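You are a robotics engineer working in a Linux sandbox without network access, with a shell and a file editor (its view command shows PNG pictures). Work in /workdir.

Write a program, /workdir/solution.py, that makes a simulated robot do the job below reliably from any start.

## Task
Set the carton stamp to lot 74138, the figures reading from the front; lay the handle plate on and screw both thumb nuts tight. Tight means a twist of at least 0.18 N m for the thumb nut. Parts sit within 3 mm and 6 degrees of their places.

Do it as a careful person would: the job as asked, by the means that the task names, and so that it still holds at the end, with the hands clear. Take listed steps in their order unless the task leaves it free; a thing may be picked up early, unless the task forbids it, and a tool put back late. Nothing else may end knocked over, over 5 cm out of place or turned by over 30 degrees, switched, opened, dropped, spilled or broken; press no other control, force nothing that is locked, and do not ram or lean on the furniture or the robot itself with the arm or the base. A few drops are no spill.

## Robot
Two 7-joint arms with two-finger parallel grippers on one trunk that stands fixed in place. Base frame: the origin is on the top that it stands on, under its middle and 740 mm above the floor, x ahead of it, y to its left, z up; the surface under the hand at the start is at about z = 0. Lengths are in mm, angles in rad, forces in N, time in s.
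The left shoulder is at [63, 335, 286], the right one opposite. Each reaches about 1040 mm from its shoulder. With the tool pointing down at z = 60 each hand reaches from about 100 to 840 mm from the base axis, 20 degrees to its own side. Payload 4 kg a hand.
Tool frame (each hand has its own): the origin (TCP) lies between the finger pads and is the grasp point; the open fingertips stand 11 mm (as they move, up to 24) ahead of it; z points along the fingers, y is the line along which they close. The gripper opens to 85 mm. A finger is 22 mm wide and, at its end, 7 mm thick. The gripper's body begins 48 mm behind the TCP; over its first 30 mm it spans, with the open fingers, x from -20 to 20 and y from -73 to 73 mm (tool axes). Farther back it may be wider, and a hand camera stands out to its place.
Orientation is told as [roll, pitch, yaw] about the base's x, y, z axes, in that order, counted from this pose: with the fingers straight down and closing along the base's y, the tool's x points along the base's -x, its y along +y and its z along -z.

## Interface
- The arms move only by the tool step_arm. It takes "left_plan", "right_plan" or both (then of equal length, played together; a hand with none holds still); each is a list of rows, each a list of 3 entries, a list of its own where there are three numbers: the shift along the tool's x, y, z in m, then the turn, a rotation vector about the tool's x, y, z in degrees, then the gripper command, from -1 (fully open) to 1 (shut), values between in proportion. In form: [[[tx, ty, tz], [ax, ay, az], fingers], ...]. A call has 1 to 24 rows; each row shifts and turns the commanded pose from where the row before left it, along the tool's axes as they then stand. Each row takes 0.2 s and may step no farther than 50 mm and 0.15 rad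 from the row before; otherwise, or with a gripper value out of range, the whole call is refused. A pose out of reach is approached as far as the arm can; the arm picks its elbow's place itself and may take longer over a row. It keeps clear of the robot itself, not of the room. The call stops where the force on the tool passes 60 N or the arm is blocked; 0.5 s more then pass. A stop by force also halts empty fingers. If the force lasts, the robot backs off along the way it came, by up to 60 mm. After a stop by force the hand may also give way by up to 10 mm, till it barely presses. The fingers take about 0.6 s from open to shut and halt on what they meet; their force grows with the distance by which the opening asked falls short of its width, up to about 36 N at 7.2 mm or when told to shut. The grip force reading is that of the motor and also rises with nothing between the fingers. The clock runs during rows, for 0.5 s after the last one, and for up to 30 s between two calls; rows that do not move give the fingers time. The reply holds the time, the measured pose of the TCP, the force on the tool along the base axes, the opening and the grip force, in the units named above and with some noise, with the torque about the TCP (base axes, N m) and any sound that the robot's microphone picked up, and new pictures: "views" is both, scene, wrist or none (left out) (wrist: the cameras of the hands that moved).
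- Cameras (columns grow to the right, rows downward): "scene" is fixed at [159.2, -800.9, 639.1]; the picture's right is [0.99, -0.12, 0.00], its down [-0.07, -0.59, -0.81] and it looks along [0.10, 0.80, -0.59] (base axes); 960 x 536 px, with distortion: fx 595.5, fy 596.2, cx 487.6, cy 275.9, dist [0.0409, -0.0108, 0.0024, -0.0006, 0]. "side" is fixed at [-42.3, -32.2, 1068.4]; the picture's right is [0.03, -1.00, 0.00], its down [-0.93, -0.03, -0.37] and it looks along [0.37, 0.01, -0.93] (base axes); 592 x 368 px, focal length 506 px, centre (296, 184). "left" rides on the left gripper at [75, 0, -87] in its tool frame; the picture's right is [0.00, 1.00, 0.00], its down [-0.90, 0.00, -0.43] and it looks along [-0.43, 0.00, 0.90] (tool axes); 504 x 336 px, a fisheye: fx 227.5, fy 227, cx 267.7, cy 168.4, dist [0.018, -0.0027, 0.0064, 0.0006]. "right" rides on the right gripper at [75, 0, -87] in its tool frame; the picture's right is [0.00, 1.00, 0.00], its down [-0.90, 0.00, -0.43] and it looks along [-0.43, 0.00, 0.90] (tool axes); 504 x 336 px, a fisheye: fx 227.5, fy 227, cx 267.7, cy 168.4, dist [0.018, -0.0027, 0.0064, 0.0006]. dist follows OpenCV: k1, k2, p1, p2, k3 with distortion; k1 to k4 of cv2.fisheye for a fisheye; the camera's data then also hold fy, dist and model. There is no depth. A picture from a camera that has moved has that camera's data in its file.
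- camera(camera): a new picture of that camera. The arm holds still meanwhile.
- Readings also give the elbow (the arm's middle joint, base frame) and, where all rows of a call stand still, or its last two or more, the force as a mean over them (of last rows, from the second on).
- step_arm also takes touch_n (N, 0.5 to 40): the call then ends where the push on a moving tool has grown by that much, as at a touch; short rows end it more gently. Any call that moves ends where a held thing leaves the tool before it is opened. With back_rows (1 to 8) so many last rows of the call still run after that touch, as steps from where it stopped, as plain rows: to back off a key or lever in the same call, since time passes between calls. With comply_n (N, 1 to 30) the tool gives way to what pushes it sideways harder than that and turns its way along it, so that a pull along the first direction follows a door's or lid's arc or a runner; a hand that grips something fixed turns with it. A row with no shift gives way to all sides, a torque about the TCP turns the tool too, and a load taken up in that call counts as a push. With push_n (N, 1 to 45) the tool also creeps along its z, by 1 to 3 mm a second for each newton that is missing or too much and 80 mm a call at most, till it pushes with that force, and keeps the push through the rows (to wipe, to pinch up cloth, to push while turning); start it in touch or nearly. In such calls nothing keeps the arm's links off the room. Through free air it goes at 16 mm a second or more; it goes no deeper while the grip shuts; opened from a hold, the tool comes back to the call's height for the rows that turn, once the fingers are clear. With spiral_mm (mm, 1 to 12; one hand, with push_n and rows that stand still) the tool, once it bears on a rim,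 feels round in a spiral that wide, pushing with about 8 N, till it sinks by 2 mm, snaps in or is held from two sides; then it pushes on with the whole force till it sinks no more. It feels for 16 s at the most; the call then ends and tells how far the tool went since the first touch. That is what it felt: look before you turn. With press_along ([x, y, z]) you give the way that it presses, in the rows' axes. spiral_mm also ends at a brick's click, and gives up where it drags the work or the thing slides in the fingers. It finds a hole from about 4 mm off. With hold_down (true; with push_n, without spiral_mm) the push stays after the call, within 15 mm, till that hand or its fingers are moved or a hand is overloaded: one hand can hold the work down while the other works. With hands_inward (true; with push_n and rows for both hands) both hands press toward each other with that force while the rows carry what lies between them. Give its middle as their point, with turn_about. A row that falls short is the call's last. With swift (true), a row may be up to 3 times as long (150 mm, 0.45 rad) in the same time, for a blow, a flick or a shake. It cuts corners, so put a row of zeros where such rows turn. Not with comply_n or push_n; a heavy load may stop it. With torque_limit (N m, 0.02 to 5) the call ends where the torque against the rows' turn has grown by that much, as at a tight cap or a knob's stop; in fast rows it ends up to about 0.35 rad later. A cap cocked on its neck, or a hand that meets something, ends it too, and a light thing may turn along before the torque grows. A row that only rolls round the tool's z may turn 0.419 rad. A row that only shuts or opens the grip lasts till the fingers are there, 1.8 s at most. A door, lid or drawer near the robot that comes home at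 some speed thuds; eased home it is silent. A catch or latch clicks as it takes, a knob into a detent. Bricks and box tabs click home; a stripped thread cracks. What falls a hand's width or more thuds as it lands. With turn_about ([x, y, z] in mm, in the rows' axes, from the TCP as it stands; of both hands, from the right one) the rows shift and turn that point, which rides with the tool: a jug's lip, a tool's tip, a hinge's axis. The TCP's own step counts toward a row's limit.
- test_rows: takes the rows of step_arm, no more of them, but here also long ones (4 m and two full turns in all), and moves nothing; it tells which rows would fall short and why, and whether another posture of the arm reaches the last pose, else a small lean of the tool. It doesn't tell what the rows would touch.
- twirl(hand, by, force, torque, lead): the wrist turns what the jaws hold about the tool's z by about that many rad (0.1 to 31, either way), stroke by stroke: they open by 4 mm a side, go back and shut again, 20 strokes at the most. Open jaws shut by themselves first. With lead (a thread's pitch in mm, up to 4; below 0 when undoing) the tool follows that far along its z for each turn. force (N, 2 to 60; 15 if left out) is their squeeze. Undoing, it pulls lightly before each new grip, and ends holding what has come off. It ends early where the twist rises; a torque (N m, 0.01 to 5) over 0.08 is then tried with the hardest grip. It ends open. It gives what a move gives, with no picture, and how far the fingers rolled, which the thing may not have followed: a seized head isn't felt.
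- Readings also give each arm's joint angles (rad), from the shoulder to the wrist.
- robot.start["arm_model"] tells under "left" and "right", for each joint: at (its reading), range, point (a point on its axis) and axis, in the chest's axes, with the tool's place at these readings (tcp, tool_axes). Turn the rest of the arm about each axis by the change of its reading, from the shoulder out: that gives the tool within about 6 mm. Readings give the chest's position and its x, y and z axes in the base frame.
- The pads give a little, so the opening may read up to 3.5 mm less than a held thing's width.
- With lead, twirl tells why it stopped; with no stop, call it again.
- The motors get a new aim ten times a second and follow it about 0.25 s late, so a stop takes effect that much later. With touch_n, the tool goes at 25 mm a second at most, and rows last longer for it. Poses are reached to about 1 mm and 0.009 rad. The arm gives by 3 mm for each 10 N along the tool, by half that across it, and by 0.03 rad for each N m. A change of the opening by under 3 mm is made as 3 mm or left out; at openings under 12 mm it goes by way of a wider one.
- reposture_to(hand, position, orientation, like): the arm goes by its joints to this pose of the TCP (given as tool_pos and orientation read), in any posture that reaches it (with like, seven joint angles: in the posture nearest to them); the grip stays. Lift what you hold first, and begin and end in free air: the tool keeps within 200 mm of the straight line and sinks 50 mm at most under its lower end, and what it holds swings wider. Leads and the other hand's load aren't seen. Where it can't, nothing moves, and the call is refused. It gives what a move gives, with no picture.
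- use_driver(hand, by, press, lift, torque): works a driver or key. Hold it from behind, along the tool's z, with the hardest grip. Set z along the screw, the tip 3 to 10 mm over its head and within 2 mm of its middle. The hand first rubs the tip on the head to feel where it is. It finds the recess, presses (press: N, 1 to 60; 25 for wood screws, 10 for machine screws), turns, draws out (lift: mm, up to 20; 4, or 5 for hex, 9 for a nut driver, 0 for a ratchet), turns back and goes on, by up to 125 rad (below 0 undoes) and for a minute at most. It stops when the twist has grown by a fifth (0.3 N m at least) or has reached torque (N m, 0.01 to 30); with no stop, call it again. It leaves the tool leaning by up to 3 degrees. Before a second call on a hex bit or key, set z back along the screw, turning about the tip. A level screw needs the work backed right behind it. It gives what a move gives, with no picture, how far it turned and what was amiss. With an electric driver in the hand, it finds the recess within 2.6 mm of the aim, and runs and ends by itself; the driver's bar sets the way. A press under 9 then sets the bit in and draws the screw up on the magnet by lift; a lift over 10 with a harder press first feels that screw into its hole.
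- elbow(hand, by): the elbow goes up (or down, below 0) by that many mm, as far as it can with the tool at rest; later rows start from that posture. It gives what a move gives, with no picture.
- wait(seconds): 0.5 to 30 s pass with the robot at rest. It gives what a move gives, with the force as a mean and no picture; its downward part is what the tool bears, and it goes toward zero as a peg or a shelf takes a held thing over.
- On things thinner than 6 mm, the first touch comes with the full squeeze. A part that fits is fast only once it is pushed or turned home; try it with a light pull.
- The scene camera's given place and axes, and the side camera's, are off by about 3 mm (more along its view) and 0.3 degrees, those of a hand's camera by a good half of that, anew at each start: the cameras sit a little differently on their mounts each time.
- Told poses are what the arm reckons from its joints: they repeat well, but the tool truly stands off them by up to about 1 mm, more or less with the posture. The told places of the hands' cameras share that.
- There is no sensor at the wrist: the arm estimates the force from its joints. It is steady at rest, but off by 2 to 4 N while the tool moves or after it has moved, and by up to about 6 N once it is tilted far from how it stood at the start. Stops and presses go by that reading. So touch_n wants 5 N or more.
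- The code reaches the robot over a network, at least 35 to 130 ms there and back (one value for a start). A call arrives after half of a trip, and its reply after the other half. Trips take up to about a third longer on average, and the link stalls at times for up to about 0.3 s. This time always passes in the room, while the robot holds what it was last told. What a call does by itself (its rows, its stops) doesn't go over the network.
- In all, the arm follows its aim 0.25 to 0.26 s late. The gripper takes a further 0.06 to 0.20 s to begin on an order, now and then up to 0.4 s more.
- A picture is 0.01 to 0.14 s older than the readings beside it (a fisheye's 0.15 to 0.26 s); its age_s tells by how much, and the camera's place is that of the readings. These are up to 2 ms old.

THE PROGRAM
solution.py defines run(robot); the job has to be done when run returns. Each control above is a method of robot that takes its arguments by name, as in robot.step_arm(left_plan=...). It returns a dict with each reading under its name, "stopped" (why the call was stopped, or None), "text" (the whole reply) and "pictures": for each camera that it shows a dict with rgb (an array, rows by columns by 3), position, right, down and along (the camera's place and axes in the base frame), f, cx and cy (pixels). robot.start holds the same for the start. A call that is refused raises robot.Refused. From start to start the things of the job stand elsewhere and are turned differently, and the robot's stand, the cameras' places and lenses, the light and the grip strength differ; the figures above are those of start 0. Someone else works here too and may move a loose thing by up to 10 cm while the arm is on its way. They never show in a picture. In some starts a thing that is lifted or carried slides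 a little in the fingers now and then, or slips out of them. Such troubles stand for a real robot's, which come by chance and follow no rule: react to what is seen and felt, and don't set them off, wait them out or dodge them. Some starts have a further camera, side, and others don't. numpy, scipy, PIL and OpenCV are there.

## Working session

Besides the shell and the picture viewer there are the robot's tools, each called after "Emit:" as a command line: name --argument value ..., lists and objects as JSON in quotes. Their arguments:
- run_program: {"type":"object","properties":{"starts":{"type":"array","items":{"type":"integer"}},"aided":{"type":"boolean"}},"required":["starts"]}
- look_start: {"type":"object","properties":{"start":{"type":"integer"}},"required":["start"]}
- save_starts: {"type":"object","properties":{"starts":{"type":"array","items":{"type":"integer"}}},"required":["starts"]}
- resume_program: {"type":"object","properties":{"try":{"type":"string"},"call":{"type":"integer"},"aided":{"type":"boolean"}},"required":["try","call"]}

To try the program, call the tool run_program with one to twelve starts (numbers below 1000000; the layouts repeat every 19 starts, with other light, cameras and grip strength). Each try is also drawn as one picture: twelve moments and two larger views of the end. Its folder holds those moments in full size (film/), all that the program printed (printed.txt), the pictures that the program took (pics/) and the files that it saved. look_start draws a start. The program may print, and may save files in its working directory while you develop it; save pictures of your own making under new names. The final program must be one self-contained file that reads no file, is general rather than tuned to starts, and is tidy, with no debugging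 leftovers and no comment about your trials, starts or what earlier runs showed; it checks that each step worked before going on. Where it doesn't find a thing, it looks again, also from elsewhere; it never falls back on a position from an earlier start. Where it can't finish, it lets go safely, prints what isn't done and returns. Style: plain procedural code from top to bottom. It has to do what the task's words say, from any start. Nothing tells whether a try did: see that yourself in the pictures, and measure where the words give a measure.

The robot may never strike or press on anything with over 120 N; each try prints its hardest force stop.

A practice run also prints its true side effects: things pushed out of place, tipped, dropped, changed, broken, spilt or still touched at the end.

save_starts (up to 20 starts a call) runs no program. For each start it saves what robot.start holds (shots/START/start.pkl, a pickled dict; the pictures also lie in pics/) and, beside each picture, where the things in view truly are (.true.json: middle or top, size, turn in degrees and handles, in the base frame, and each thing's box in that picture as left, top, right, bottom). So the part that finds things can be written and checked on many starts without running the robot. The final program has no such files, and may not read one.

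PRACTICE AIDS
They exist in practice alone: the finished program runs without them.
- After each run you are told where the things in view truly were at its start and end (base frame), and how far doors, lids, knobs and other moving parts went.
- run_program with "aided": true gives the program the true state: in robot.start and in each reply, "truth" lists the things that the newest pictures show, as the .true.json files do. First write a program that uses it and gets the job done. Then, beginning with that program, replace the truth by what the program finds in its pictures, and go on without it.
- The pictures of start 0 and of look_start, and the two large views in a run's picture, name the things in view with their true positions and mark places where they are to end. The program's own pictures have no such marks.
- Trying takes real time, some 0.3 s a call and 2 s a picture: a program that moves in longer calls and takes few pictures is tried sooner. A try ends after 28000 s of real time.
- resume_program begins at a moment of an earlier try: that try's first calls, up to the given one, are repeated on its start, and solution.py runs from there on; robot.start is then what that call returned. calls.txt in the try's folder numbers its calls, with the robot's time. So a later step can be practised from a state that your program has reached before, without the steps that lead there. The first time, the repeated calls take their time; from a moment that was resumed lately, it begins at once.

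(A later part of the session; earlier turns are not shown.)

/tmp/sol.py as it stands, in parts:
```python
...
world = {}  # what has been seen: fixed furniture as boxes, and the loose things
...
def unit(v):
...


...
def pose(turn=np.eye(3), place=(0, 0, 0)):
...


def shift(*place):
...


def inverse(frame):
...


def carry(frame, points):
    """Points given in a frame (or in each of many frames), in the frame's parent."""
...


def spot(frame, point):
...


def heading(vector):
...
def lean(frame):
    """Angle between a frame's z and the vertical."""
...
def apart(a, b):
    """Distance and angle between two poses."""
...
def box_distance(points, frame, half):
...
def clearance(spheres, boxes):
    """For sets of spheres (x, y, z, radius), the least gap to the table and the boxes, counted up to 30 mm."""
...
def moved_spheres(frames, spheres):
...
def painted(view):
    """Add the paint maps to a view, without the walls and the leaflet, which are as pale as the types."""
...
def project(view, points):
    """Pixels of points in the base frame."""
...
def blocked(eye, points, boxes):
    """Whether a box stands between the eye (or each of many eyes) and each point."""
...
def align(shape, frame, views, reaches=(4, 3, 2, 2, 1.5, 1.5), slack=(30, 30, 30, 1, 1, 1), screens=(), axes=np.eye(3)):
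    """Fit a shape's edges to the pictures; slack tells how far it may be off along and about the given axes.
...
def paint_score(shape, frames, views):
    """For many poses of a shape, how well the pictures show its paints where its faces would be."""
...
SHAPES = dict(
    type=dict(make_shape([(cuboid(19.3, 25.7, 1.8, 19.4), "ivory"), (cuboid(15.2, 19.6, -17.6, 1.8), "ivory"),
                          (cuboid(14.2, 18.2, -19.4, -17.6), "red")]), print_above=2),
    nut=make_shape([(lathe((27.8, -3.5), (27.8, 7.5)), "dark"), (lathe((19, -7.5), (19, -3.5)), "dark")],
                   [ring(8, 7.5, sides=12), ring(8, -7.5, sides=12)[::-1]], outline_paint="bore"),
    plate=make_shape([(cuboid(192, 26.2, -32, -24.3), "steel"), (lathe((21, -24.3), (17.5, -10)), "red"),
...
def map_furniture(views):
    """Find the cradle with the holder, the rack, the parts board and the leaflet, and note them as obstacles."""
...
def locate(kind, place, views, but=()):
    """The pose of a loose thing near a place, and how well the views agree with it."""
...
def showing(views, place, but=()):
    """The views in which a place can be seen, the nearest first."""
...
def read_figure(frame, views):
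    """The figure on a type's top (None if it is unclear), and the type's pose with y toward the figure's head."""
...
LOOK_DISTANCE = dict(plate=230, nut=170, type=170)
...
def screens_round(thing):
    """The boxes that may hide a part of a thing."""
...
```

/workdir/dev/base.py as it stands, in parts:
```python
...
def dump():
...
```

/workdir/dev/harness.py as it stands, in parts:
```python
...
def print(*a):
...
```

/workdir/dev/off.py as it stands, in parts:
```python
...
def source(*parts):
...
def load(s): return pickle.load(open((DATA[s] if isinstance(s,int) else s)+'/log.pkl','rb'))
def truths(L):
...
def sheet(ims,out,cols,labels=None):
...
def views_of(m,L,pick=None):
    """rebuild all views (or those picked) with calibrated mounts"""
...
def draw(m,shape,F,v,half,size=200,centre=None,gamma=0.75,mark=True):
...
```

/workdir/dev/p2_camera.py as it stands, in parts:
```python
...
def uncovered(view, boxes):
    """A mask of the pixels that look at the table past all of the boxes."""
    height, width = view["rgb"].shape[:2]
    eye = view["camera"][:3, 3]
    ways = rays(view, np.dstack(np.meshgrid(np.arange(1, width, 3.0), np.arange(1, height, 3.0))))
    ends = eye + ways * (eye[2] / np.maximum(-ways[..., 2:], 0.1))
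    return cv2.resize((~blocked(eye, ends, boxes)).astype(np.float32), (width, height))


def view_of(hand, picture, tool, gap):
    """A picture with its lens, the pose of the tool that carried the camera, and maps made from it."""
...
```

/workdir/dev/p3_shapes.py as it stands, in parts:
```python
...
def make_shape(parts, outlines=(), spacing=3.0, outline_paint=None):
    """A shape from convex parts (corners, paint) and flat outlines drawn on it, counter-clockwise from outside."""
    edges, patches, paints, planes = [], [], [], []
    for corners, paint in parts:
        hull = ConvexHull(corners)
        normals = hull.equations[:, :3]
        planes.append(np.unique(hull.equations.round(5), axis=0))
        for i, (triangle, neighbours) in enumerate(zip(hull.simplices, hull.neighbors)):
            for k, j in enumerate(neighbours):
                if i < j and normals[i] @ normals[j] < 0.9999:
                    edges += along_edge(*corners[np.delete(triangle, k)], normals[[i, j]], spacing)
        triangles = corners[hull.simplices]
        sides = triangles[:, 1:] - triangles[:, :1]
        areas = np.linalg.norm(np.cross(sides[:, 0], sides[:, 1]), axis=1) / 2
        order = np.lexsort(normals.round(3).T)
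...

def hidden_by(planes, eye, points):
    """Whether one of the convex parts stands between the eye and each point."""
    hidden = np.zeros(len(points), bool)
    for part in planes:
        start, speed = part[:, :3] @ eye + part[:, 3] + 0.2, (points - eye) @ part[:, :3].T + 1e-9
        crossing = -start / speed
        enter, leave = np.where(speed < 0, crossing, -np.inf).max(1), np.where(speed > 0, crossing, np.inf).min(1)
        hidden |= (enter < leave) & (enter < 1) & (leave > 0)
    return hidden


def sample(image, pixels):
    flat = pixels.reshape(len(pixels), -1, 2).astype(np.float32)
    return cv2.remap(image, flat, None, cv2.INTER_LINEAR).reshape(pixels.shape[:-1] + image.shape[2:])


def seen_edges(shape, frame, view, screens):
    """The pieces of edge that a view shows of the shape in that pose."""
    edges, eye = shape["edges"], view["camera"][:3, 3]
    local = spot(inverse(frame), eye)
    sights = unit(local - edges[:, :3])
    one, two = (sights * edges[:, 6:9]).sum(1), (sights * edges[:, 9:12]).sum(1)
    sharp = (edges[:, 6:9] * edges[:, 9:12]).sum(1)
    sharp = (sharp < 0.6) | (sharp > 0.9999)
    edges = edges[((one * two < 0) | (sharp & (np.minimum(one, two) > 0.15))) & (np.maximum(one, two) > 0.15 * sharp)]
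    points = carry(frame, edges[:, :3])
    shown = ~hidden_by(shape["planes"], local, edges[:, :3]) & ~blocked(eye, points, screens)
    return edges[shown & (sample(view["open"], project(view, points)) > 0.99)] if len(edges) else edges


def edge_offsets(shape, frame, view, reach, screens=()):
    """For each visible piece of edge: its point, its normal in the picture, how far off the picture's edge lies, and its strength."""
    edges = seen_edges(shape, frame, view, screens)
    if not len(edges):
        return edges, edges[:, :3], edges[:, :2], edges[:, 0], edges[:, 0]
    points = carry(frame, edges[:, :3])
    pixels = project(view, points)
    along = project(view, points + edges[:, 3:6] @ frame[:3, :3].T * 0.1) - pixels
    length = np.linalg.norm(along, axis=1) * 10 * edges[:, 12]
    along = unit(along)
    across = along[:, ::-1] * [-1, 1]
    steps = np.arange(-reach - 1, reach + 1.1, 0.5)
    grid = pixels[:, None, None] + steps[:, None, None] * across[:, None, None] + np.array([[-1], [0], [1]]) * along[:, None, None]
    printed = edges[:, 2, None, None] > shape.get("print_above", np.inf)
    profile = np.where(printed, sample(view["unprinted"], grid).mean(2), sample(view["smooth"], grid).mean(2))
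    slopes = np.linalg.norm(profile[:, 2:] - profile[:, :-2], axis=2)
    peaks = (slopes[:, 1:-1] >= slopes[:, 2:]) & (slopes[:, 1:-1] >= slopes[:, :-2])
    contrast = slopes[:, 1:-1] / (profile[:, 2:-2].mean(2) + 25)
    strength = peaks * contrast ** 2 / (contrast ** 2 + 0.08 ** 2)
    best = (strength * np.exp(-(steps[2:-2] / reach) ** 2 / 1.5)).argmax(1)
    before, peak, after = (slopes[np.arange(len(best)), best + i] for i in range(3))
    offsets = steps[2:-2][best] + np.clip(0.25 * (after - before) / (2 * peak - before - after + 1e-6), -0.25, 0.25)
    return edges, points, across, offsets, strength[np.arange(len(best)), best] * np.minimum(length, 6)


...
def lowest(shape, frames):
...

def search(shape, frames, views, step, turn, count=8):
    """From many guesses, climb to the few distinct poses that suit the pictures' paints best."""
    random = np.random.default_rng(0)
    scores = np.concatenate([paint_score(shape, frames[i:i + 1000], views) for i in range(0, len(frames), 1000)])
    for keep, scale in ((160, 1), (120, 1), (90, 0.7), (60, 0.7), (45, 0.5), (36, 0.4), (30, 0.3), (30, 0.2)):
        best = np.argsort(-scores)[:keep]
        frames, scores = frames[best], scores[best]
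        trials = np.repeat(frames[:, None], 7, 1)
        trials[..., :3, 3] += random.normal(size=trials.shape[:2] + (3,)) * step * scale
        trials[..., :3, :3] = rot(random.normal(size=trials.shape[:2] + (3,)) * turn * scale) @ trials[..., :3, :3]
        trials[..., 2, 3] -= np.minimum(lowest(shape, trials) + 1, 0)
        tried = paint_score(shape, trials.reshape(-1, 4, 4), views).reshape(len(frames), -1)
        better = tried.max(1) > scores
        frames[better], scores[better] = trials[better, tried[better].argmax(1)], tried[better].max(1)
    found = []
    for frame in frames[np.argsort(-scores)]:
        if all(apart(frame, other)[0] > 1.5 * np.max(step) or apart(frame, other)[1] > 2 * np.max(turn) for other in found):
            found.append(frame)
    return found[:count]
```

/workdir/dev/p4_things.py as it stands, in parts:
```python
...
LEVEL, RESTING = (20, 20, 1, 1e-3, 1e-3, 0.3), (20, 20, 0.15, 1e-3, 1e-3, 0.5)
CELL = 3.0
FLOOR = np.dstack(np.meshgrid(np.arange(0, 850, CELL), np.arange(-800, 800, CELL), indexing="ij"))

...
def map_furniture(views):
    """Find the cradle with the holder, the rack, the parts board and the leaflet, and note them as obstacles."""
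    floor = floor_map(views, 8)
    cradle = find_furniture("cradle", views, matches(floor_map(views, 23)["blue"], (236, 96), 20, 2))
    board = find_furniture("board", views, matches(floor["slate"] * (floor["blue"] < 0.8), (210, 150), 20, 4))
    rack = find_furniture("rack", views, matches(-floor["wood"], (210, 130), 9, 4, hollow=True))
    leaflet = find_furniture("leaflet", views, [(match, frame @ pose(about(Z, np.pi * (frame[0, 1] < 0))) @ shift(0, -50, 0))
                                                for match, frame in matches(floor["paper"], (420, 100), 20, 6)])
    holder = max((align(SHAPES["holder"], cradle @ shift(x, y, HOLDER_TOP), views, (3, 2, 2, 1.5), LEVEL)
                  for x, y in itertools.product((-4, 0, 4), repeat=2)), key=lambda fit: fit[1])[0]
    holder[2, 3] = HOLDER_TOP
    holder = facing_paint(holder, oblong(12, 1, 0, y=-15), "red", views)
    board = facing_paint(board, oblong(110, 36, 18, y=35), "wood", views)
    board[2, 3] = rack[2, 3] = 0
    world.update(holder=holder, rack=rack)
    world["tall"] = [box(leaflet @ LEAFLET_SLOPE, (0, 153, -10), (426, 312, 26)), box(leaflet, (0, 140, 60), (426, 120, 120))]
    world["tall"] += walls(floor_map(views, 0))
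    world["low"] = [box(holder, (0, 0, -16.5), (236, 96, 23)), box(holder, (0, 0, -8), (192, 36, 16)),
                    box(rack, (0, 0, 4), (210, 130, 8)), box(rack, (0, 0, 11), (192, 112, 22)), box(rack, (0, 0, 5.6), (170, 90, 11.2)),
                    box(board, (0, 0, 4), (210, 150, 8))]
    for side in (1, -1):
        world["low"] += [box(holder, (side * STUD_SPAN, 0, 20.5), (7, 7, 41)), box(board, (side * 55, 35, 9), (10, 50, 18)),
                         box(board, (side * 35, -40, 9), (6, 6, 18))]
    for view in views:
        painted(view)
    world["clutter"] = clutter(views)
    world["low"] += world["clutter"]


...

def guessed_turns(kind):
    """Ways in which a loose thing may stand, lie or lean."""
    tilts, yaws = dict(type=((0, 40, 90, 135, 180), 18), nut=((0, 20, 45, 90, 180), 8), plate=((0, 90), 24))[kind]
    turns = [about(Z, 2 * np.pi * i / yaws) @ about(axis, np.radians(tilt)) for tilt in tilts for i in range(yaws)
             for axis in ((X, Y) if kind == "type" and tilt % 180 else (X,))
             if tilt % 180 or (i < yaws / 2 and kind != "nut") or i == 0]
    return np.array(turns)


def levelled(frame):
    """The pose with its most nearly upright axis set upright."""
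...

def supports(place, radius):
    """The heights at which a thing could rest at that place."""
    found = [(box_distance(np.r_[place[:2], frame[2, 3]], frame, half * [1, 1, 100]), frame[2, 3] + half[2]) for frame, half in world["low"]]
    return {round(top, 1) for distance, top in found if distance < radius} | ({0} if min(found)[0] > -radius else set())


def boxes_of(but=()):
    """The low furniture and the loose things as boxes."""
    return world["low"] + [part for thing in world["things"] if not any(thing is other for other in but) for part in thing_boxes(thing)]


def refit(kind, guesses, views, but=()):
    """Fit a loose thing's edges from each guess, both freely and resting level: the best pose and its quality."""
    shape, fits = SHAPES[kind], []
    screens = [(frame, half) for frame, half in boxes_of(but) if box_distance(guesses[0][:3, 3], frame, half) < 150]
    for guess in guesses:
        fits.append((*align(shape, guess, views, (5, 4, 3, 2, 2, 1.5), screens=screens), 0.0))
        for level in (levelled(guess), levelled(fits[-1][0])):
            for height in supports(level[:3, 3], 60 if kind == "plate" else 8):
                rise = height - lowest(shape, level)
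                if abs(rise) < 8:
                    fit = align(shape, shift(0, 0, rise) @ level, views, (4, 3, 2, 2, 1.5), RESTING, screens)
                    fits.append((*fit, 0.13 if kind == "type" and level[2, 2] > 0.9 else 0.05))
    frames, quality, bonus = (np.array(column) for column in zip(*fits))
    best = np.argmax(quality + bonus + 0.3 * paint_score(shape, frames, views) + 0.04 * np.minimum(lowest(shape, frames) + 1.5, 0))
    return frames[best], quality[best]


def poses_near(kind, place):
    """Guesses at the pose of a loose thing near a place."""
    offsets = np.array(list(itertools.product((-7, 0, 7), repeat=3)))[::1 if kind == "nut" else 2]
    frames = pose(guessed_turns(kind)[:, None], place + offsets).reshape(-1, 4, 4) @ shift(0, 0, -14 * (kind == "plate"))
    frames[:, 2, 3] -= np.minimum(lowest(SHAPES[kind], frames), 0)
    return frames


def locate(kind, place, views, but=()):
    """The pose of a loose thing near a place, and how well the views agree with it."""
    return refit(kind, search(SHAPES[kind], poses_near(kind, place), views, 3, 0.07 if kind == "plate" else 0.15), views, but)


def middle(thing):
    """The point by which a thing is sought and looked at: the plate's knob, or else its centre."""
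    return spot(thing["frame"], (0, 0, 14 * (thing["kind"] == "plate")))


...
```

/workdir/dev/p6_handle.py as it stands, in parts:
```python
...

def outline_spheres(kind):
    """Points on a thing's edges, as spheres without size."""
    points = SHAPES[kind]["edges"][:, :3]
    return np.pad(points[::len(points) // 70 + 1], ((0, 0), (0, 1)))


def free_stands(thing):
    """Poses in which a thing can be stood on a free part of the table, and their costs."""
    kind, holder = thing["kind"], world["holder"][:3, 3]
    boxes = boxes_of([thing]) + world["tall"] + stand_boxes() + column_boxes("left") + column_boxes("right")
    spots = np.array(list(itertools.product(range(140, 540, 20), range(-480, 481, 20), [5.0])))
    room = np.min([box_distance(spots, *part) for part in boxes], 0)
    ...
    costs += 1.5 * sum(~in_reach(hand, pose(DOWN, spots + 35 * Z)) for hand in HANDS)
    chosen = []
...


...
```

```bash
cd /workdir; cat > dev/bench.py <<'EOF'
"""close-up fits on all usable pairs of logged views, against the truth"""
import sys,itertools,time; sys.path.insert(0,'/workdir/dev')
from off import *
KIND=lambda n:'type' if n.startswith('figure') else 'plate' if 'plate' in n else 'nut' if 'nut' in n else None
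N=dict(seven='7',four='4',one='1',three='3',eight='8',zero='0',two='2',five='5')
def cases(m,src,kinds,most=4):
    L=load(src); es=views_of(m,L); m.map_furniture([e['v'] for e in es[:7] if e['view']['tool'][2,3]>300])
    es=[e for e in es if e['view']['tool'][2,3]<300 or e.get('tag')=='look_at']
    es=[e for e in es if e.get('tag','look_at') in('look_at','take')]
    for e in es: m.painted(e['v'])
    T={}
    for e in es:
        for t in e['truth'] or []:
            if KIND(t['name']) in kinds and 'yaw' in t: T.setdefault((t['name'],tuple(t['centre'])),(t,[]))[1].append(e['v'])
    rng=np.random.default_rng(0)
    for t,vs in T.values():
        kind=KIND(t['name']); c=np.array(t['centre'])
        if np.linalg.norm((c-m.world['holder'][:3,3])[:2])<90 and c[2]>24 and abs(c[0]-m.world['holder'][0,3])<4: continue
        vs=[v for v in vs if np.linalg.norm(v['camera'][:3,3]-c)<m.LOOK_DISTANCE[kind]+65 and m.showing([v],c)]
        P=[p for p in itertools.combinations(vs,2) if m.unit(p[0]['camera'][:3,3]-c)@m.unit(p[1]['camera'][:3,3]-c)<.92]
        for i in rng.permutation(len(P))[:most]: yield t,kind,list(P[i])
if __name__=='__main__':
    part=int(sys.argv[1]); kinds=sys.argv[2].split(','); m=source(); m.dbg=lambda *a:None
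    srcs=[d for d in sorted(glob.glob('/workdir/runs/0*_start*')) if os.path.exists(d+'/log.pkl') and int(d.split('/')[-1][:3]) in eval(sys.argv[3] if len(sys.argv)>3 else '(6,7,9)')]
    out=[]
    for src in srcs[part::2]:
        for t,kind,vs in cases(m,src,kinds,int(sys.argv[4]) if len(sys.argv)>4 else 4):
            c=np.array(t['centre']); t0=time.time()
            F,q=m.locate(kind,c+(2,-2,1+10*(kind=='plate')),vs); th=dict(kind=kind,frame=F); sh=m.SHAPES[kind]
            qs=[m.align(sh,F,[v],(2,1.5),(1,1,1,.02,.02,.02),m.screens_round(th))[1] for v in vs]; ps=[m.paint_score(sh,F[None],[v])[0] for v in vs]
            fig=[]; m.dbg=lambda *a:fig.extend(a[1:])
            if kind=='type': m.read_figure(F,vs)
            m.dbg=lambda *a:None
            cen=m.spot(F,(0,0,0))
            out.append(dict(src=src.split('/')[-1],t=t,kind=kind,F=F,err=np.linalg.norm(cen-c),dt=np.degrees(m.lean(F))-t['tilt'],q=q,qs=qs,ps=ps,fig=fig,cpu=time.time()-t0))
    pickle.dump(out,open(f'/tmp/bench{part}.pkl','wb'))
EOF
cat > dev/benchshow.py <<'EOF'
import pickle,sys,numpy as np
np.set_printoptions(precision=2,suppress=True,linewidth=170)
O=sum([pickle.load(open(f'/tmp/bench{i}.pkl','rb')) for i in(0,1)],[])
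for kind in('nut','type','plate'):
    R=[o for o in O if o['kind']==kind]
    if not R: continue
    bad=lambda o:o['err']>2.3 or abs(o['dt'])>6
    G=[o for o in R if not bad(o)]
    print(kind,len(R),'bad',len(R)-len(G),'cpu',np.mean([o['cpu'] for o in R]).round(2))
    for n,f in(('q',lambda o:o['q']),('minq',lambda o:min(o['qs'])),('minp',lambda o:min(o['ps'])),('err',lambda o:o['err'])): print('  good',n,np.percentile([f(o) for o in G],[0,2,5,10,50,90]))
    for o in [o for o in R if bad(o)][:int(sys.argv[1]) if len(sys.argv)>1 else 25]: print('   ',o['src'],o['t']['name'][:11],o['t']['centre'],o['t']['tilt'],'err %.1f dt %.0f q %.2f'%(o['err'],o['dt'],o['q']),np.array(o['qs']),np.array(o['ps']),*o['fig'])
EOF
export OMP_NUM_THREADS=1; time (python3 dev/bench.py 0 nut & python3 dev/bench.py 1 nut; wait); python3 dev/benchshow.py
```

```text
nut 124 bad 19 cpu 0.52
  good q [0.32 0.41 0.44 0.51 0.63 0.71]
  good minq [0.27 0.36 0.39 0.46 0.58 0.71]
  good minp [0.12 0.2  0.48 0.67 0.95 1.14]
  good err [0.08 0.29 0.46 0.52 0.82 1.35]
    006_start0 thumb nut [396.0, -166.0, 12.0] 46 err 9.3 dt -46 q 0.18 [0.18 0.23] [0.62 0.66]
    006_start0 thumb nut [396.0, -166.0, 12.0] 46 err 1.9 dt -6 q 0.38 [0.3  0.49] [0.38 1.14]
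    006_start0 thumb nut [396.0, -166.0, 12.0] 46 err 3.6 dt -7 q 0.41 [0.41 0.43] [1.07 1.12]
    007_start14 thumb nut [254.0, -436.0, 10.0] 34 err 5.6 dt 146 q 0.20 [0.19 0.21] [0.91 0.79]
    007_start3 thumb nut [226.0, -261.0, 11.0] 42 err 5.2 dt 48 q 0.23 [0.17 0.29] [0.61 0.61]
    007_start5 thumb nut [246.0, -313.0, 16.0] 0 err 2.1 dt 157 q 0.29 [0.32 0.29] [1.26 1.06]
    007_start5 thumb nut [255.0, -372.0, 16.0] 0 err 3.4 dt 102 q 0.37 [0.45 0.29] [0.79 1.24]
    007_start5 thumb nut [255.0, -372.0, 16.0] 0 err 3.3 dt 168 q 0.28 [0.27 0.36] [0.6  1.21]
    009_start11 thumb nut [374.0, -156.0, 9.0] 13 err 13.8 dt 167 q 0.23 [0.2  0.26] [0.76 1.03]
    009_start11 thumb nut [374.0, -156.0, 9.0] 13 err 18.8 dt 8 q 0.35 [0.32 0.37] [0.69 0.82]
    009_start8 thumb nut [328.0, -279.0, 16.0] 0 err 2.5 dt 158 q 0.34 [0.3 0.4] [1.2  1.16]
    009_start8 thumb nut [328.0, -279.0, 16.0] 0 err 3.8 dt 179 q 0.45 [0.45 0.49] [1.18 0.89]
    006_start2 thumb nut [275.0, -178.0, 16.0] 0 err 2.3 dt 2 q 0.50 [0.56 0.48] [1.19 0.88]
    006_start2 thumb nut [275.0, -178.0, 16.0] 0 err 7.1 dt 49 q 0.25 [0.2  0.33] [0.54 0.99]
    007_start12 thumb nut [266.0, -196.0, 13.0] 48 err 4.5 dt 12 q 0.30 [0.24 0.33] [0.67 1.09]
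    007_start12 thumb nut [266.0, -196.0, 13.0] 48 err 1.7 dt 104 q 0.22 [0.24 0.23] [0.85 0.88]
    007_start12 thumb nut [266.0, -196.0, 13.0] 48 err 4.8 dt 42 q 0.27 [0.28 0.26] [0.38 0.82]
    007_start4 thumb nut [219.0, -253.0, 16.0] 0 err 3.4 dt 165 q 0.35 [0.46 0.3 ] [1.17 1.07]
    007_start4 thumb nut [181.0, -378.0, 16.0] 0 err 10.5 dt 90 q 0.29 [0.2 0.5] [0.58 0.75]
real	1m55.581s
user	3m30.854s
sys	0m3.799s
```

```bash
cd /workdir; cp -r dev dev_old2; python3 - <<'EOF'
import re
p='dev/p3_shapes.py'; s=open(p).read()
a=s.index('def search(')
s=s[:a]+'''def outline_score(shape, frames, views):
    """For many poses of a shape, the share of its visible edges at which the pictures change in colour."""
    edges, total = shape["edges"][::len(shape["edges"]) // 90 + 1], 0
    points, onward = carry(frames, edges[:, :3]), carry(frames, edges[:, :3] + 0.1 * edges[:, 3:6])
    for view in views:
        shown = shows(shape, edges, spot(inverse(frames), view["camera"][:3, 3])[:, None]) * edges[:, 12]
        pixels = project(view, points)
        across = unit(project(view, onward) - pixels)[..., ::-1] * [-1.5, 1.5]
        one, two = sample(view["smooth"], pixels + across), sample(view["smooth"], pixels - across)
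        contrast = np.linalg.norm(one - two, axis=2) / ((one + two).mean(2) / 2 + 25)
        shown *= sample(view["open"], pixels)
        total = total + (shown * contrast ** 2 / (contrast ** 2 + 0.25 ** 2)).sum(1) / np.maximum(shown.sum(1), 30)
    return total / len(views)


def search(shape, frames, views, step, turn):
    """From many guesses, climb to the two distinct poses that suit the pictures' paints and edges best."""
    random = np.random.default_rng(0)
    frames = frames[np.argsort(-paint_score(shape, frames, views))[:120]]
    scores = paint_score(shape, frames, views) + 2 * outline_score(shape, frames, views)
    for keep, scale in ((30, 1), (20, 0.8), (14, 0.6), (10, 0.5), (8, 0.4), (6, 0.3), (6, 0.2)):
        best = np.argsort(-scores)[:keep]
        frames, scores = frames[best], scores[best]
        trials = np.repeat(frames, 8, 0)
        trials[:, :3, 3] += random.normal(size=(len(trials), 3)) * step * scale
        trials[:, :3, :3] = rot(random.normal(size=(len(trials), 3)) * turn * scale) @ trials[:, :3, :3]
        trials[:, 2, 3] -= np.minimum(lowest(shape, trials) + 1, 0)
        tried = (paint_score(shape, trials, views) + 2 * outline_score(shape, trials, views)).reshape(-1, 8)
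        better = np.flatnonzero(tried.max(1) > scores)
        frames[better], scores[better] = trials[8 * better + tried[better].argmax(1)], tried[better].max(1)
    frames = frames[np.argsort(-scores)]
    distinct = (apart(frames, frames[0])[0] > step) | (frames[:, :3, 2] @ frames[0, :3, 2] < 0.97)
    return [frames[0], *frames[distinct][:1]]


'''
a=s.index('def hidden_by('); b=s.index('def sample(')
s=s[:a]+'''def shows(shape, edges, eye):
    """Whether each piece of edge is an outline or a crease, and not hidden by the shape, for an eye (or each of many) in its frame."""
    ways = (edges[:, :3] - eye).astype(np.float32)
    one, two = -(unit(ways) * edges[:, 6:9]).sum(-1), -(unit(ways) * edges[:, 9:12]).sum(-1)
    sharp = (edges[:, 6:9] * edges[:, 9:12]).sum(1)
    sharp = (sharp < 0.6) | (sharp > 0.9999)
    shown = ((one * two < 0) | (sharp & (np.minimum(one, two) > 0.15))) & (np.maximum(one, two) > 0.15 * sharp)
    ways, eyes = ways[shown], np.broadcast_to(eye, ways.shape)[shown].astype(np.float32)
    hidden = np.zeros(len(ways), bool)
    for part in shape["planes"]:
        speed = part[:, :3] @ ways.T + 1e-9
        crossing = -(part[:, :3] @ eyes.T + part[:, 3:] + 0.2) / speed
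        enter, leave = np.where(speed < 0, crossing, -np.inf).max(0), np.where(speed > 0, crossing, np.inf).min(0)
        hidden |= (enter < leave) & (enter < 1) & (leave > 0)
    shown[shown] = ~hidden
    return shown


'''+s[b:]
a=s.index('    edges, eye = shape["edges"], view'); b=s.index('def edge_offsets')
s=s[:a]+'''    eye = view["camera"][:3, 3]
    edges = shape["edges"][shows(shape, shape["edges"], spot(inverse(frame), eye))]
    points = carry(frame, edges[:, :3])
    return edges[~blocked(eye, points, screens) & (sample(view["open"], project(view, points)) > 0.99)] if len(edges) else edges


'''+s[b:]
s=s.replace("planes.append(np.unique(hull.equations.round(5), axis=0))","planes.append(np.unique(hull.equations.round(5), axis=0).astype(np.float32))")
open(p,'w').write(s)
p='dev/p4_things.py'; s=open(p).read()
a=s.index('def locate('); b=s.index('def middle(')
s=s[:a]+'''def locate(kind, place, views, but=(), guesses=()):
    """The pose of a loose thing near a place, and how well the views agree with it."""
    frames, guesses = poses_near(kind, place), list(guesses)
    stances = np.round(lean(frames) / 0.8)
    for stance in np.unique(stances):
        guesses += search(SHAPES[kind], frames[stances == stance], views, 3, 0.07 if kind == "plate" else 0.15)
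    return refit(kind, guesses, views, but)


'''+s[b:]
open(p,'w').write(s)
EOF
export OMP_NUM_THREADS=1; time (python3 dev/bench.py 0 nut & python3 dev/bench.py 1 nut; wait); python3 dev/benchshow.py
```

```text
nut 124 bad 5 cpu 0.71
  good q [0.31 0.41 0.43 0.5  0.63 0.71]
  good minq [0.28 0.37 0.39 0.45 0.59 0.71]
  good minp [-0.6   0.17  0.29  0.54  0.92  1.14]
  good err [0.1  0.35 0.46 0.53 0.81 1.41]
    006_start0 thumb nut [396.0, -166.0, 12.0] 46 err 3.7 dt -7 q 0.35 [0.32 0.46] [0.53 1.18]
    006_start0 thumb nut [396.0, -166.0, 12.0] 46 err 3.2 dt 0 q 0.39 [0.47 0.36] [1.1  1.08]
    009_start11 thumb nut [374.0, -156.0, 9.0] 13 err 16.7 dt 12 q 0.28 [0.28 0.27] [0.86 0.87]
    006_start2 thumb nut [275.0, -178.0, 16.0] 0 err 2.3 dt 3 q 0.51 [0.55 0.47] [1.16 0.87]
    007_start12 thumb nut [266.0, -196.0, 13.0] 48 err 5.5 dt 132 q 0.32 [0.36 0.28] [0.75 0.54]
real	2m11.450s
user	4m0.129s
sys	0m4.074s
```

```bash
cd /workdir; export OMP_NUM_THREADS=1; time (python3 dev/bench.py 0 type,plate "(6,7,9)" 2 & python3 dev/bench.py 1 type,plate "(6,7,9)" 2; wait); python3 dev/benchshow.py; python3 - <<'EOF'
import pickle,numpy as np
np.set_printoptions(precision=2,suppress=True,linewidth=170)
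O=sum([pickle.load(open(f'/tmp/bench{i}.pkl','rb')) for i in(0,1)],[])
N=dict(seven='7',four='4',one='1',three='3',eight='8',zero='0',two='2',five='5')
R=[o for o in O if o['kind']=='type' and o['t']['tilt']<50]
ok=np.array([o['fig'][1] for o in R if o['fig'][0]==N[o['t']['name'].split()[1]] and o['fig'][1][2]>0.15])
print(len(R),len(ok),np.percentile(ok[:,0],[0,2,5,10,50]),np.percentile(ok[:,0]-ok[:,1],[0,2,5,10,50]))
print([(o['t']['name'][7:11],*o['fig']) for o in R if o['fig'][0]!=N[o['t']['name'].split()[1]] and o['fig'][1][2]>0.1])
EOF
```

```text
type 272 bad 45 cpu 1.13
  good q [0.24 0.34 0.38 0.4  0.49 0.59]
  good minq [0.13 0.26 0.33 0.36 0.47 0.59]
  good minp [-0.36 -0.13 -0.08 -0.01  0.18  0.54]
  good err [0.35 0.39 0.42 0.48 0.81 1.57]
    006_start0 figure one  [310.0, 402.0, 13.0] 90 err 2.4 dt -1 q 0.49 [0.52 0.52] [0.64 0.46] 0 [0. 0. 0.]
    007_start1 figure eigh [248.0, 110.0, 31.0] 0 err 4.2 dt 3 q 0.65 [0.65 0.7 ] [0.21 0.1 ] 0 [0. 0. 0.]
    007_start1 figure five [248.0, 210.0, 31.0] 0 err 5.9 dt 0 q 0.44 [0.37 0.51] [0.37 0.13] 5 [0.71 0.58 0.69]
    007_start11 figure four [318.0, 260.0, 31.0] 0 err 4.0 dt 0 q 0.26 [0.28 0.27] [ 0.17 -0.17] 0 [0. 0. 0.]
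    007_start11 figure one  [248.0, 360.0, 31.0] 0 err 3.5 dt 4 q 0.62 [0.52 0.79] [0.12 0.44] 1 [0.94 0.67 0.75]
    007_start11 figure thre [248.0, 260.0, 31.0] 0 err 4.9 dt 0 q 0.52 [0.62 0.49] [0.4  0.08] 3 [0.94 0.82 0.93]
    007_start11 figure thre [248.0, 260.0, 31.0] 0 err 3.9 dt 0 q 0.64 [0.43 0.9 ] [0.12 0.47] 3 [0.94 0.82 1.22]
    007_start11 figure eigh [248.0, 210.0, 31.0] 0 err 3.3 dt 0 q 0.47 [0.75 0.31] [ 0.22 -0.04] 8 [0.93 0.82 0.6 ]
    007_start11 figure eigh [248.0, 210.0, 31.0] 0 err 7.2 dt 0 q 0.36 [0.29 0.62] [0.04 0.27] 8 [0.69 0.61 0.98]
    007_start11 figure two  [318.0, 210.0, 31.0] 0 err 4.5 dt 0 q 0.38 [0.36 0.46] [0.29 0.13] 2 [0.95 0.78 0.9 ]
    007_start11 figure two  [318.0, 210.0, 31.0] 0 err 2.5 dt 0 q 0.38 [0.42 0.62] [0.26 0.29] 2 [0.96 0.77 1.31]
    007_start11 figure five [248.0, 310.0, 31.0] 0 err 3.5 dt 0 q 0.59 [0.24 0.93] [-0.05  0.47] 5 [0.8  0.75 1.26]
    007_start11 figure five [248.0, 310.0, 31.0] 0 err 7.8 dt 0 q 0.38 [0.5  0.33] [ 0.08 -0.03] 5 [0.52 0.48 0.46]
    007_start5 figure seve [318.0, 210.0, 31.0] 0 err 2.5 dt 0 q 0.40 [0.6  0.31] [0.06 0.  ] 7 [0.55 0.54 0.15]
    007_start7 figure four [481.0, 255.0, 20.0] 180 err 3.2 dt -11 q 0.40 [0.54 0.31] [0.16 0.32] 0 [0. 0. 0.]
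    007_start7 figure two  [368.0, 210.0, 31.0] 0 err 12.3 dt 0 q 0.26 [0.23 0.36] [-0.   -0.14] 4 [0.44 0.35 0.38]
    007_start7 figure two  [368.0, 210.0, 31.0] 0 err 14.1 dt 0 q 0.22 [0.21 0.24] [0.09 0.16] 0 [0. 0. 0.]
    007_start7 figure zero [368.0, 360.0, 31.0] 0 err 15.0 dt 0 q 0.23 [0.32 0.21] [-0.13  0.18] 0 [0. 0. 0.]
    009_start11 figure two  [318.0, 210.0, 31.0] 0 err 3.7 dt 0 q 0.40 [0.31 0.66] [0.25 0.4 ] 2 [0.93 0.77 1.08]
    009_start11 figure one  [161.0, 98.0, 20.0] 0 err 10.8 dt 31 q 0.38 [0.26 0.53] [0.27 0.44] 1 [0.87 0.66 1.23]
    006_start2 figure seve [268.0, 260.0, 31.0] 0 err 3.6 dt 0 q 0.38 [0.68 0.17] [ 0.33 -0.09] 7 [0.95 0.7  0.57]
    006_start2 figure one  [201.0, 430.0, 20.0] 180 err 2.3 dt -15 q 0.42 [0.32 0.8 ] [-0.2  -0.04] 0 [0. 0. 0.]
    006_start2 figure five [198.0, 260.0, 31.0] 0 err 5.6 dt 0 q 0.23 [0.18 0.31] [0.09 0.26] 8 [0.45 0.43 0.21]
    006_start2 figure zero [268.0, 310.0, 31.0] 0 err 3.7 dt 0 q 0.54 [0.87 0.46] [0.35 0.28] 0 [0.96 0.81 1.43]
    006_start2 figure zero [268.0, 310.0, 31.0] 0 err 3.7 dt 0 q 0.44 [0.67 0.51] [0.25 0.21] 0 [0.95 0.8  0.98]
plate 38 bad 6 cpu 0.78
  good q [0.33 0.36 0.41 0.48 0.58 0.65]
  good minq [0.27 0.28 0.33 0.45 0.57 0.61]
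  good minp [-0.6  -0.58 -0.48 -0.12  0.37  0.66]
  good err [0.1  0.11 0.12 0.19 0.91 1.59]
    007_start11 handle plat [345.0, -217.0, 23.0] 86 err 2.7 dt 2 q 0.44 [0.46 0.55] [ 0.17 -0.03]
    009_start11 handle plat [345.0, -217.0, 23.0] 86 err 23.2 dt 3 q 0.31 [0.16 0.4 ] [ 0.04 -0.12]
    009_start11 handle plat [345.0, -217.0, 23.0] 86 err 3.6 dt 4 q 0.39 [0.48 0.4 ] [0.27 0.14]
    006_start2 handle plat [230.0, -191.0, 23.0] 86 err 10.0 dt 1 q 0.33 [0.49 0.19] [ 0.02 -0.27]
    006_start2 handle plat [230.0, -191.0, 23.0] 86 err 12.1 dt 0 q 0.38 [0.21 0.46] [-0.05  0.1 ]
    007_start4 handle plat [331.0, -442.0, 17.0] 96 err 2.7 dt -6 q 0.43 [0.5 0.5] [-0.08  0.12]
211 188 [0.52 0.77 0.81 0.86 0.93] [0.02 0.05 0.08 0.09 0.15]
[('two ', '3', array([0.4 , 0.38, 0.15])), ('two ', '4', array([0.44, 0.35, 0.38])), ('five', '8', array([0.45, 0.43, 0.21])), ('eigh', '2', array([0.32, 0.2 , 0.14])), ('two ', '4', array([0.33, 0.32, 0.44])), ('five', '2', array([0.51, 0.5 , 1.73]))]
real	4m31.810s
user	8m8.774s
sys	0m3.661s
```

```bash
cd /workdir; python3 - <<'EOF'
p='dev/p3_shapes.py'; s=open(p).read()
s=s.replace("[:120]]","[:200]]").replace("((30, 1), (20, 0.8), (14, 0.6), (10, 0.5), (8, 0.4), (6, 0.3), (6, 0.2))","((50, 1), (36, 1), (26, 0.8), (18, 0.6), (14, 0.5), (10, 0.4), (8, 0.3), (8, 0.2))")
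open(p,'w').write(s)
p='dev/p4_things.py'; s=open(p).read()
a=s.index('def supports('); b=s.index('def boxes_of(')
s=s[:a]+'''def supports(place, radius):
    """The heights at which a thing could rest at that place."""
    found = [(box_distance(np.r_[place[:2], frame[2, 3]], frame, half * [1, 1, 100]), frame[2, 3] + half[2]) for frame, half in world["low"]]
    ground = max([0] + [top for distance, top in found if distance < -radius])
    return {ground} | {top for distance, top in found if distance < radius and top > ground}


'''+s[b:]
s=s.replace(", box(rack, (0, 0, 5.6), (170, 90, 11.2)),",",")
a=s.index('def refit('); b=s.index('def poses_near(')
s=s[:a]+'''def refit(kind, guesses, views, but=()):
    """Fit a loose thing's edges from each guess, both freely and resting level: the best pose and its quality."""
    shape, place, fits = SHAPES[kind], guesses[0][:3, 3], []
    screens = [(frame, half) for frame, half in boxes_of(but) if box_distance(place, frame, half) < 150]
    for guess in guesses:
        fits.append((*align(shape, guess, views, (5, 4, 3, 2, 2, 1.5), screens=screens), 0.0))
        for level in (levelled(guess), levelled(fits[-1][0])):
            for height in supports(level[:3, 3], 60 if kind == "plate" else 8):
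                rise = height - lowest(shape, level)
                if abs(rise) < 8:
                    fit = align(shape, shift(0, 0, rise) @ level, views, (4, 3, 2, 2, 1.5), RESTING, screens)
                    fits.append((*fit, 0.1 if kind == "type" and level[2, 2] > 0.9 else 0.05))
    for pocket in world["rack"] @ POCKETS:
        if kind == "type" and np.linalg.norm(pocket[:3, 3] - place) < 18:
            fits.append((*align(shape, pocket, views, (3, 2, 2, 1.5), (1.5, 1.5, 0.15, 1e-3, 1e-3, 0.03), screens), 0.2))
    frames, quality, bonus = (np.array(column) for column in zip(*fits))
    room = clearance(moved_spheres(frames, outline_spheres(kind)), screens)
    unlikely = np.maximum(np.abs(room) - 1.5, 0) * (bonus == 0)
    best = np.argmax(quality + bonus + 0.3 * paint_score(shape, frames, views) - 0.04 * unlikely)
    return frames[best], quality[best]


'''+s[b:]
s=s.replace('''CELL = 3.0
''','''POCKETS = pose(place=list(itertools.product((-75, -25, 25, 75), (-35, 35), [30.6])))
CELL = 3.0
''')
s=s.replace('''def guessed_turns(kind):''','''def outline_spheres(kind):
    """Points on a thing's edges, as spheres without size."""
    points = SHAPES[kind]["edges"][:, :3]
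    return np.pad(points[::len(points) // 70 + 1], ((0, 0), (0, 1)))


def guessed_turns(kind):''')
open(p,'w').write(s)
p='dev/p6_handle.py'; s=open(p).read()
a=s.index('def outline_spheres('); b=s.index('def free_stands(')
s=s[:a]+s[b:]
open(p,'w').write(s)
EOF
export OMP_NUM_THREADS=1; time (python3 dev/bench.py 0 type,plate "(6,7,9)" 2 & python3 dev/bench.py 1 type,plate "(6,7,9)" 2; wait); python3 dev/benchshow.py
```

```text
type 272 bad 20 cpu 1.34
  good q [0.15 0.2  0.32 0.36 0.47 0.57]
  good minq [0.01 0.17 0.21 0.32 0.45 0.57]
  good minp [-0.42 -0.15 -0.1  -0.02  0.17  0.52]
  good err [0.35 0.38 0.41 0.46 0.81 1.58]
    007_start11 figure seve [318.0, 310.0, 31.0] 0 err 4.9 dt 90 q 0.27 [0.25 0.3 ] [0.03 0.2 ] 0 [0. 0. 0.]
    007_start11 figure one  [248.0, 360.0, 31.0] 0 err 2.5 dt 0 q 0.40 [0.45 0.4 ] [0.12 0.2 ] 1 [0.84 0.66 0.76]
    007_start11 figure two  [318.0, 210.0, 31.0] 0 err 3.4 dt 0 q 0.17 [0.17 0.27] [0.18 0.08] 2 [0.52 0.46 1.31]
    007_start11 figure five [248.0, 310.0, 31.0] 0 err 2.4 dt 0 q 0.20 [0.17 0.27] [-0.09  0.03] 5 [0.56 0.54 0.49]
    007_start5 figure seve [318.0, 210.0, 31.0] 0 err 2.5 dt 0 q 0.39 [0.54 0.27] [0.04 0.05] 7 [0.55 0.55 0.15]
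    007_start5 figure thre [388.0, 130.0, 13.0] 81 err 0.8 dt 9 q 0.32 [0.35 0.26] [0.29 0.26] 4 [0.44 0.44 0.15]
    007_start7 figure four [481.0, 255.0, 20.0] 180 err 4.4 dt -15 q 0.33 [0.5  0.29] [0.15 0.34] 0 [0. 0. 0.]
    007_start10 figure five [198.0, 110.0, 31.0] 0 err 18.2 dt 27 q 0.51 [0.35 0.6 ] [-0.  -0.2] 0 [0. 0. 0.]
    007_start10 figure zero [268.0, 160.0, 31.0] 0 err 26.6 dt 0 q 0.29 [0.27 0.43] [ 0.53 -0.08] 0 [0. 0. 0.]
    007_start15 figure eigh [198.0, 10.0, 31.0] 0 err 22.8 dt 10 q 0.33 [0.36 0.33] [0.03 0.56] 8 [0.75 0.75 0.37]
    007_start4 figure four [268.0, 210.0, 31.0] 0 err 17.6 dt 180 q 0.24 [0.25 0.27] [ 0.13 -0.  ] 0 [0. 0. 0.]
    007_start4 figure one  [143.0, 312.0, 13.0] 90 err 3.9 dt 2 q 0.66 [0.65 0.66] [0.44 0.35] 0 [0. 0. 0.]
    007_start4 figure thre [328.0, 152.0, 10.0] 90 err 2.9 dt 2 q 0.48 [0.53 0.5 ] [0.54 0.69] 0 [0. 0. 0.]
    007_start4 figure thre [328.0, 152.0, 10.0] 90 err 2.7 dt 0 q 0.50 [0.61 0.31] [0.58 0.19] 0 [0. 0. 0.]
    007_start4 figure five [198.0, 260.0, 31.0] 0 err 9.4 dt 90 q 0.19 [0.31 0.13] [-0.02  0.23] 7 [0.07 0.03 0.28]
    007_start6 figure eigh [298.0, 110.0, 31.0] 0 err 15.9 dt 90 q 0.20 [0.14 0.28] [ 0.31 -0.21] 4 [0.29 0.27 0.24]
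    007_start6 figure eigh [298.0, 110.0, 31.0] 0 err 25.9 dt 0 q 0.23 [0.18 0.36] [ 0.04 -0.02] 0 [0. 0. 0.]
    007_start6 figure zero [368.0, 260.0, 31.0] 0 err 2.9 dt 0 q 0.30 [0.68 0.04] [0.31 0.19] 0 [0.93 0.79 1.21]
    007_start9 figure seve [204.0, 302.0, 13.0] 81 err 1.1 dt 9 q 0.31 [0.3  0.36] [0.34 0.6 ] 7 [0.48 0.31 0.05]
    007_start9 figure seve [204.0, 302.0, 13.0] 81 err 3.0 dt -1 q 0.39 [0.54 0.36] [0.61 0.57] 7 [0.85 0.66 0.45]
plate 38 bad 6 cpu 1.15
  good q [0.32 0.39 0.44 0.51 0.58 0.65]
  good minq [0.27 0.28 0.4  0.49 0.57 0.61]
  good minp [-0.57 -0.46 -0.25 -0.08  0.37  0.66]
  good err [0.08 0.1  0.12 0.19 0.85 1.65]
    007_start11 handle plat [345.0, -217.0, 23.0] 86 err 5.8 dt -3 q 0.51 [0.71 0.29] [ 0.11 -0.11]
    007_start5 handle plat [328.0, -382.0, 48.0] 10 err 3.6 dt -1 q 0.43 [0.48 0.45] [-0.15  0.83]
    009_start11 handle plat [345.0, -217.0, 23.0] 86 err 21.3 dt 4 q 0.25 [0.2  0.28] [ 0.06 -0.12]
    009_start11 handle plat [345.0, -217.0, 23.0] 86 err 5.1 dt 4 q 0.29 [0.25 0.35] [0.24 0.1 ]
    007_start15 handle plat [309.0, -545.0, 46.0] 9 err 4.2 dt 0 q 0.47 [0.5  0.47] [-0.54 -0.3 ]
    007_start4 handle plat [331.0, -442.0, 17.0] 96 err 2.7 dt -6 q 0.43 [0.5 0.5] [-0.08  0.12]
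real	5m11.598s
user	9m18.847s
sys	0m3.827s
```

```bash
cd /workdir; cat > /tmp/t11.py <<'EOF'
import sys; sys.path.insert(0,'dev')
from off import *; import bench
O=sum([pickle.load(open(f'/tmp/bench{i}.pkl','rb')) for i in(0,1)],[])
m=source(); m.dbg=lambda *a:None
ims=[];lab=[]
for src in sys.argv[2:]:
    R=[o for o in O if o['src']==src]
    cs=list(bench.cases(m,'/workdir/runs/'+src,('type','plate'),2))
    print(src,m.world['rack'][:3,3],np.degrees(m.heading(m.world['rack'][:3,0])),[(t['centre'],t['yaw']) for t in truths(load('/workdir/runs/'+src)) if 'rack' in t['name']])
    for o,(t,kind,vs) in zip(R,cs):
        if (o['err']>2.3 or abs(o['dt'])>6) and kind==sys.argv[1]:
            for v in vs:
                ims.append(draw(m,m.SHAPES[kind],o['F'],v,35 if kind=='type' else 120,190 if kind=='type' else 380,np.array(t['centre']))); lab.append(f"{src[9:]} {t['name'][7:11]} {o['err']:.0f}")
sheet(ims,'v1.png',6 if sys.argv[1]=='type' else 4,lab)
EOF
python3 /tmp/t11.py type 007_start11 007_start10 007_start4 007_start6 007_start7
```

```text
007_start11 [282.9  282.77   0.  ] -89.5080788436472 [([283.0, 285.0, 11.0], -90.0)]
007_start10 [232.37  84.62   0.  ] -90.23328893178702 [([233.0, 85.0, 11.0], -90.0)]
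007_start4 [233.63 235.57   0.  ] -89.90306242140048 [([233.0, 235.0, 11.0], -90.0)]
007_start6 [332.75 187.07   0.  ] -89.97801008931344 [([333.0, 185.0, 11.0], -90.0)]
007_start7 [334.17 284.69   0.  ] -90.52104695205672 [([333.0, 285.0, 11.0], -90.0)]
```

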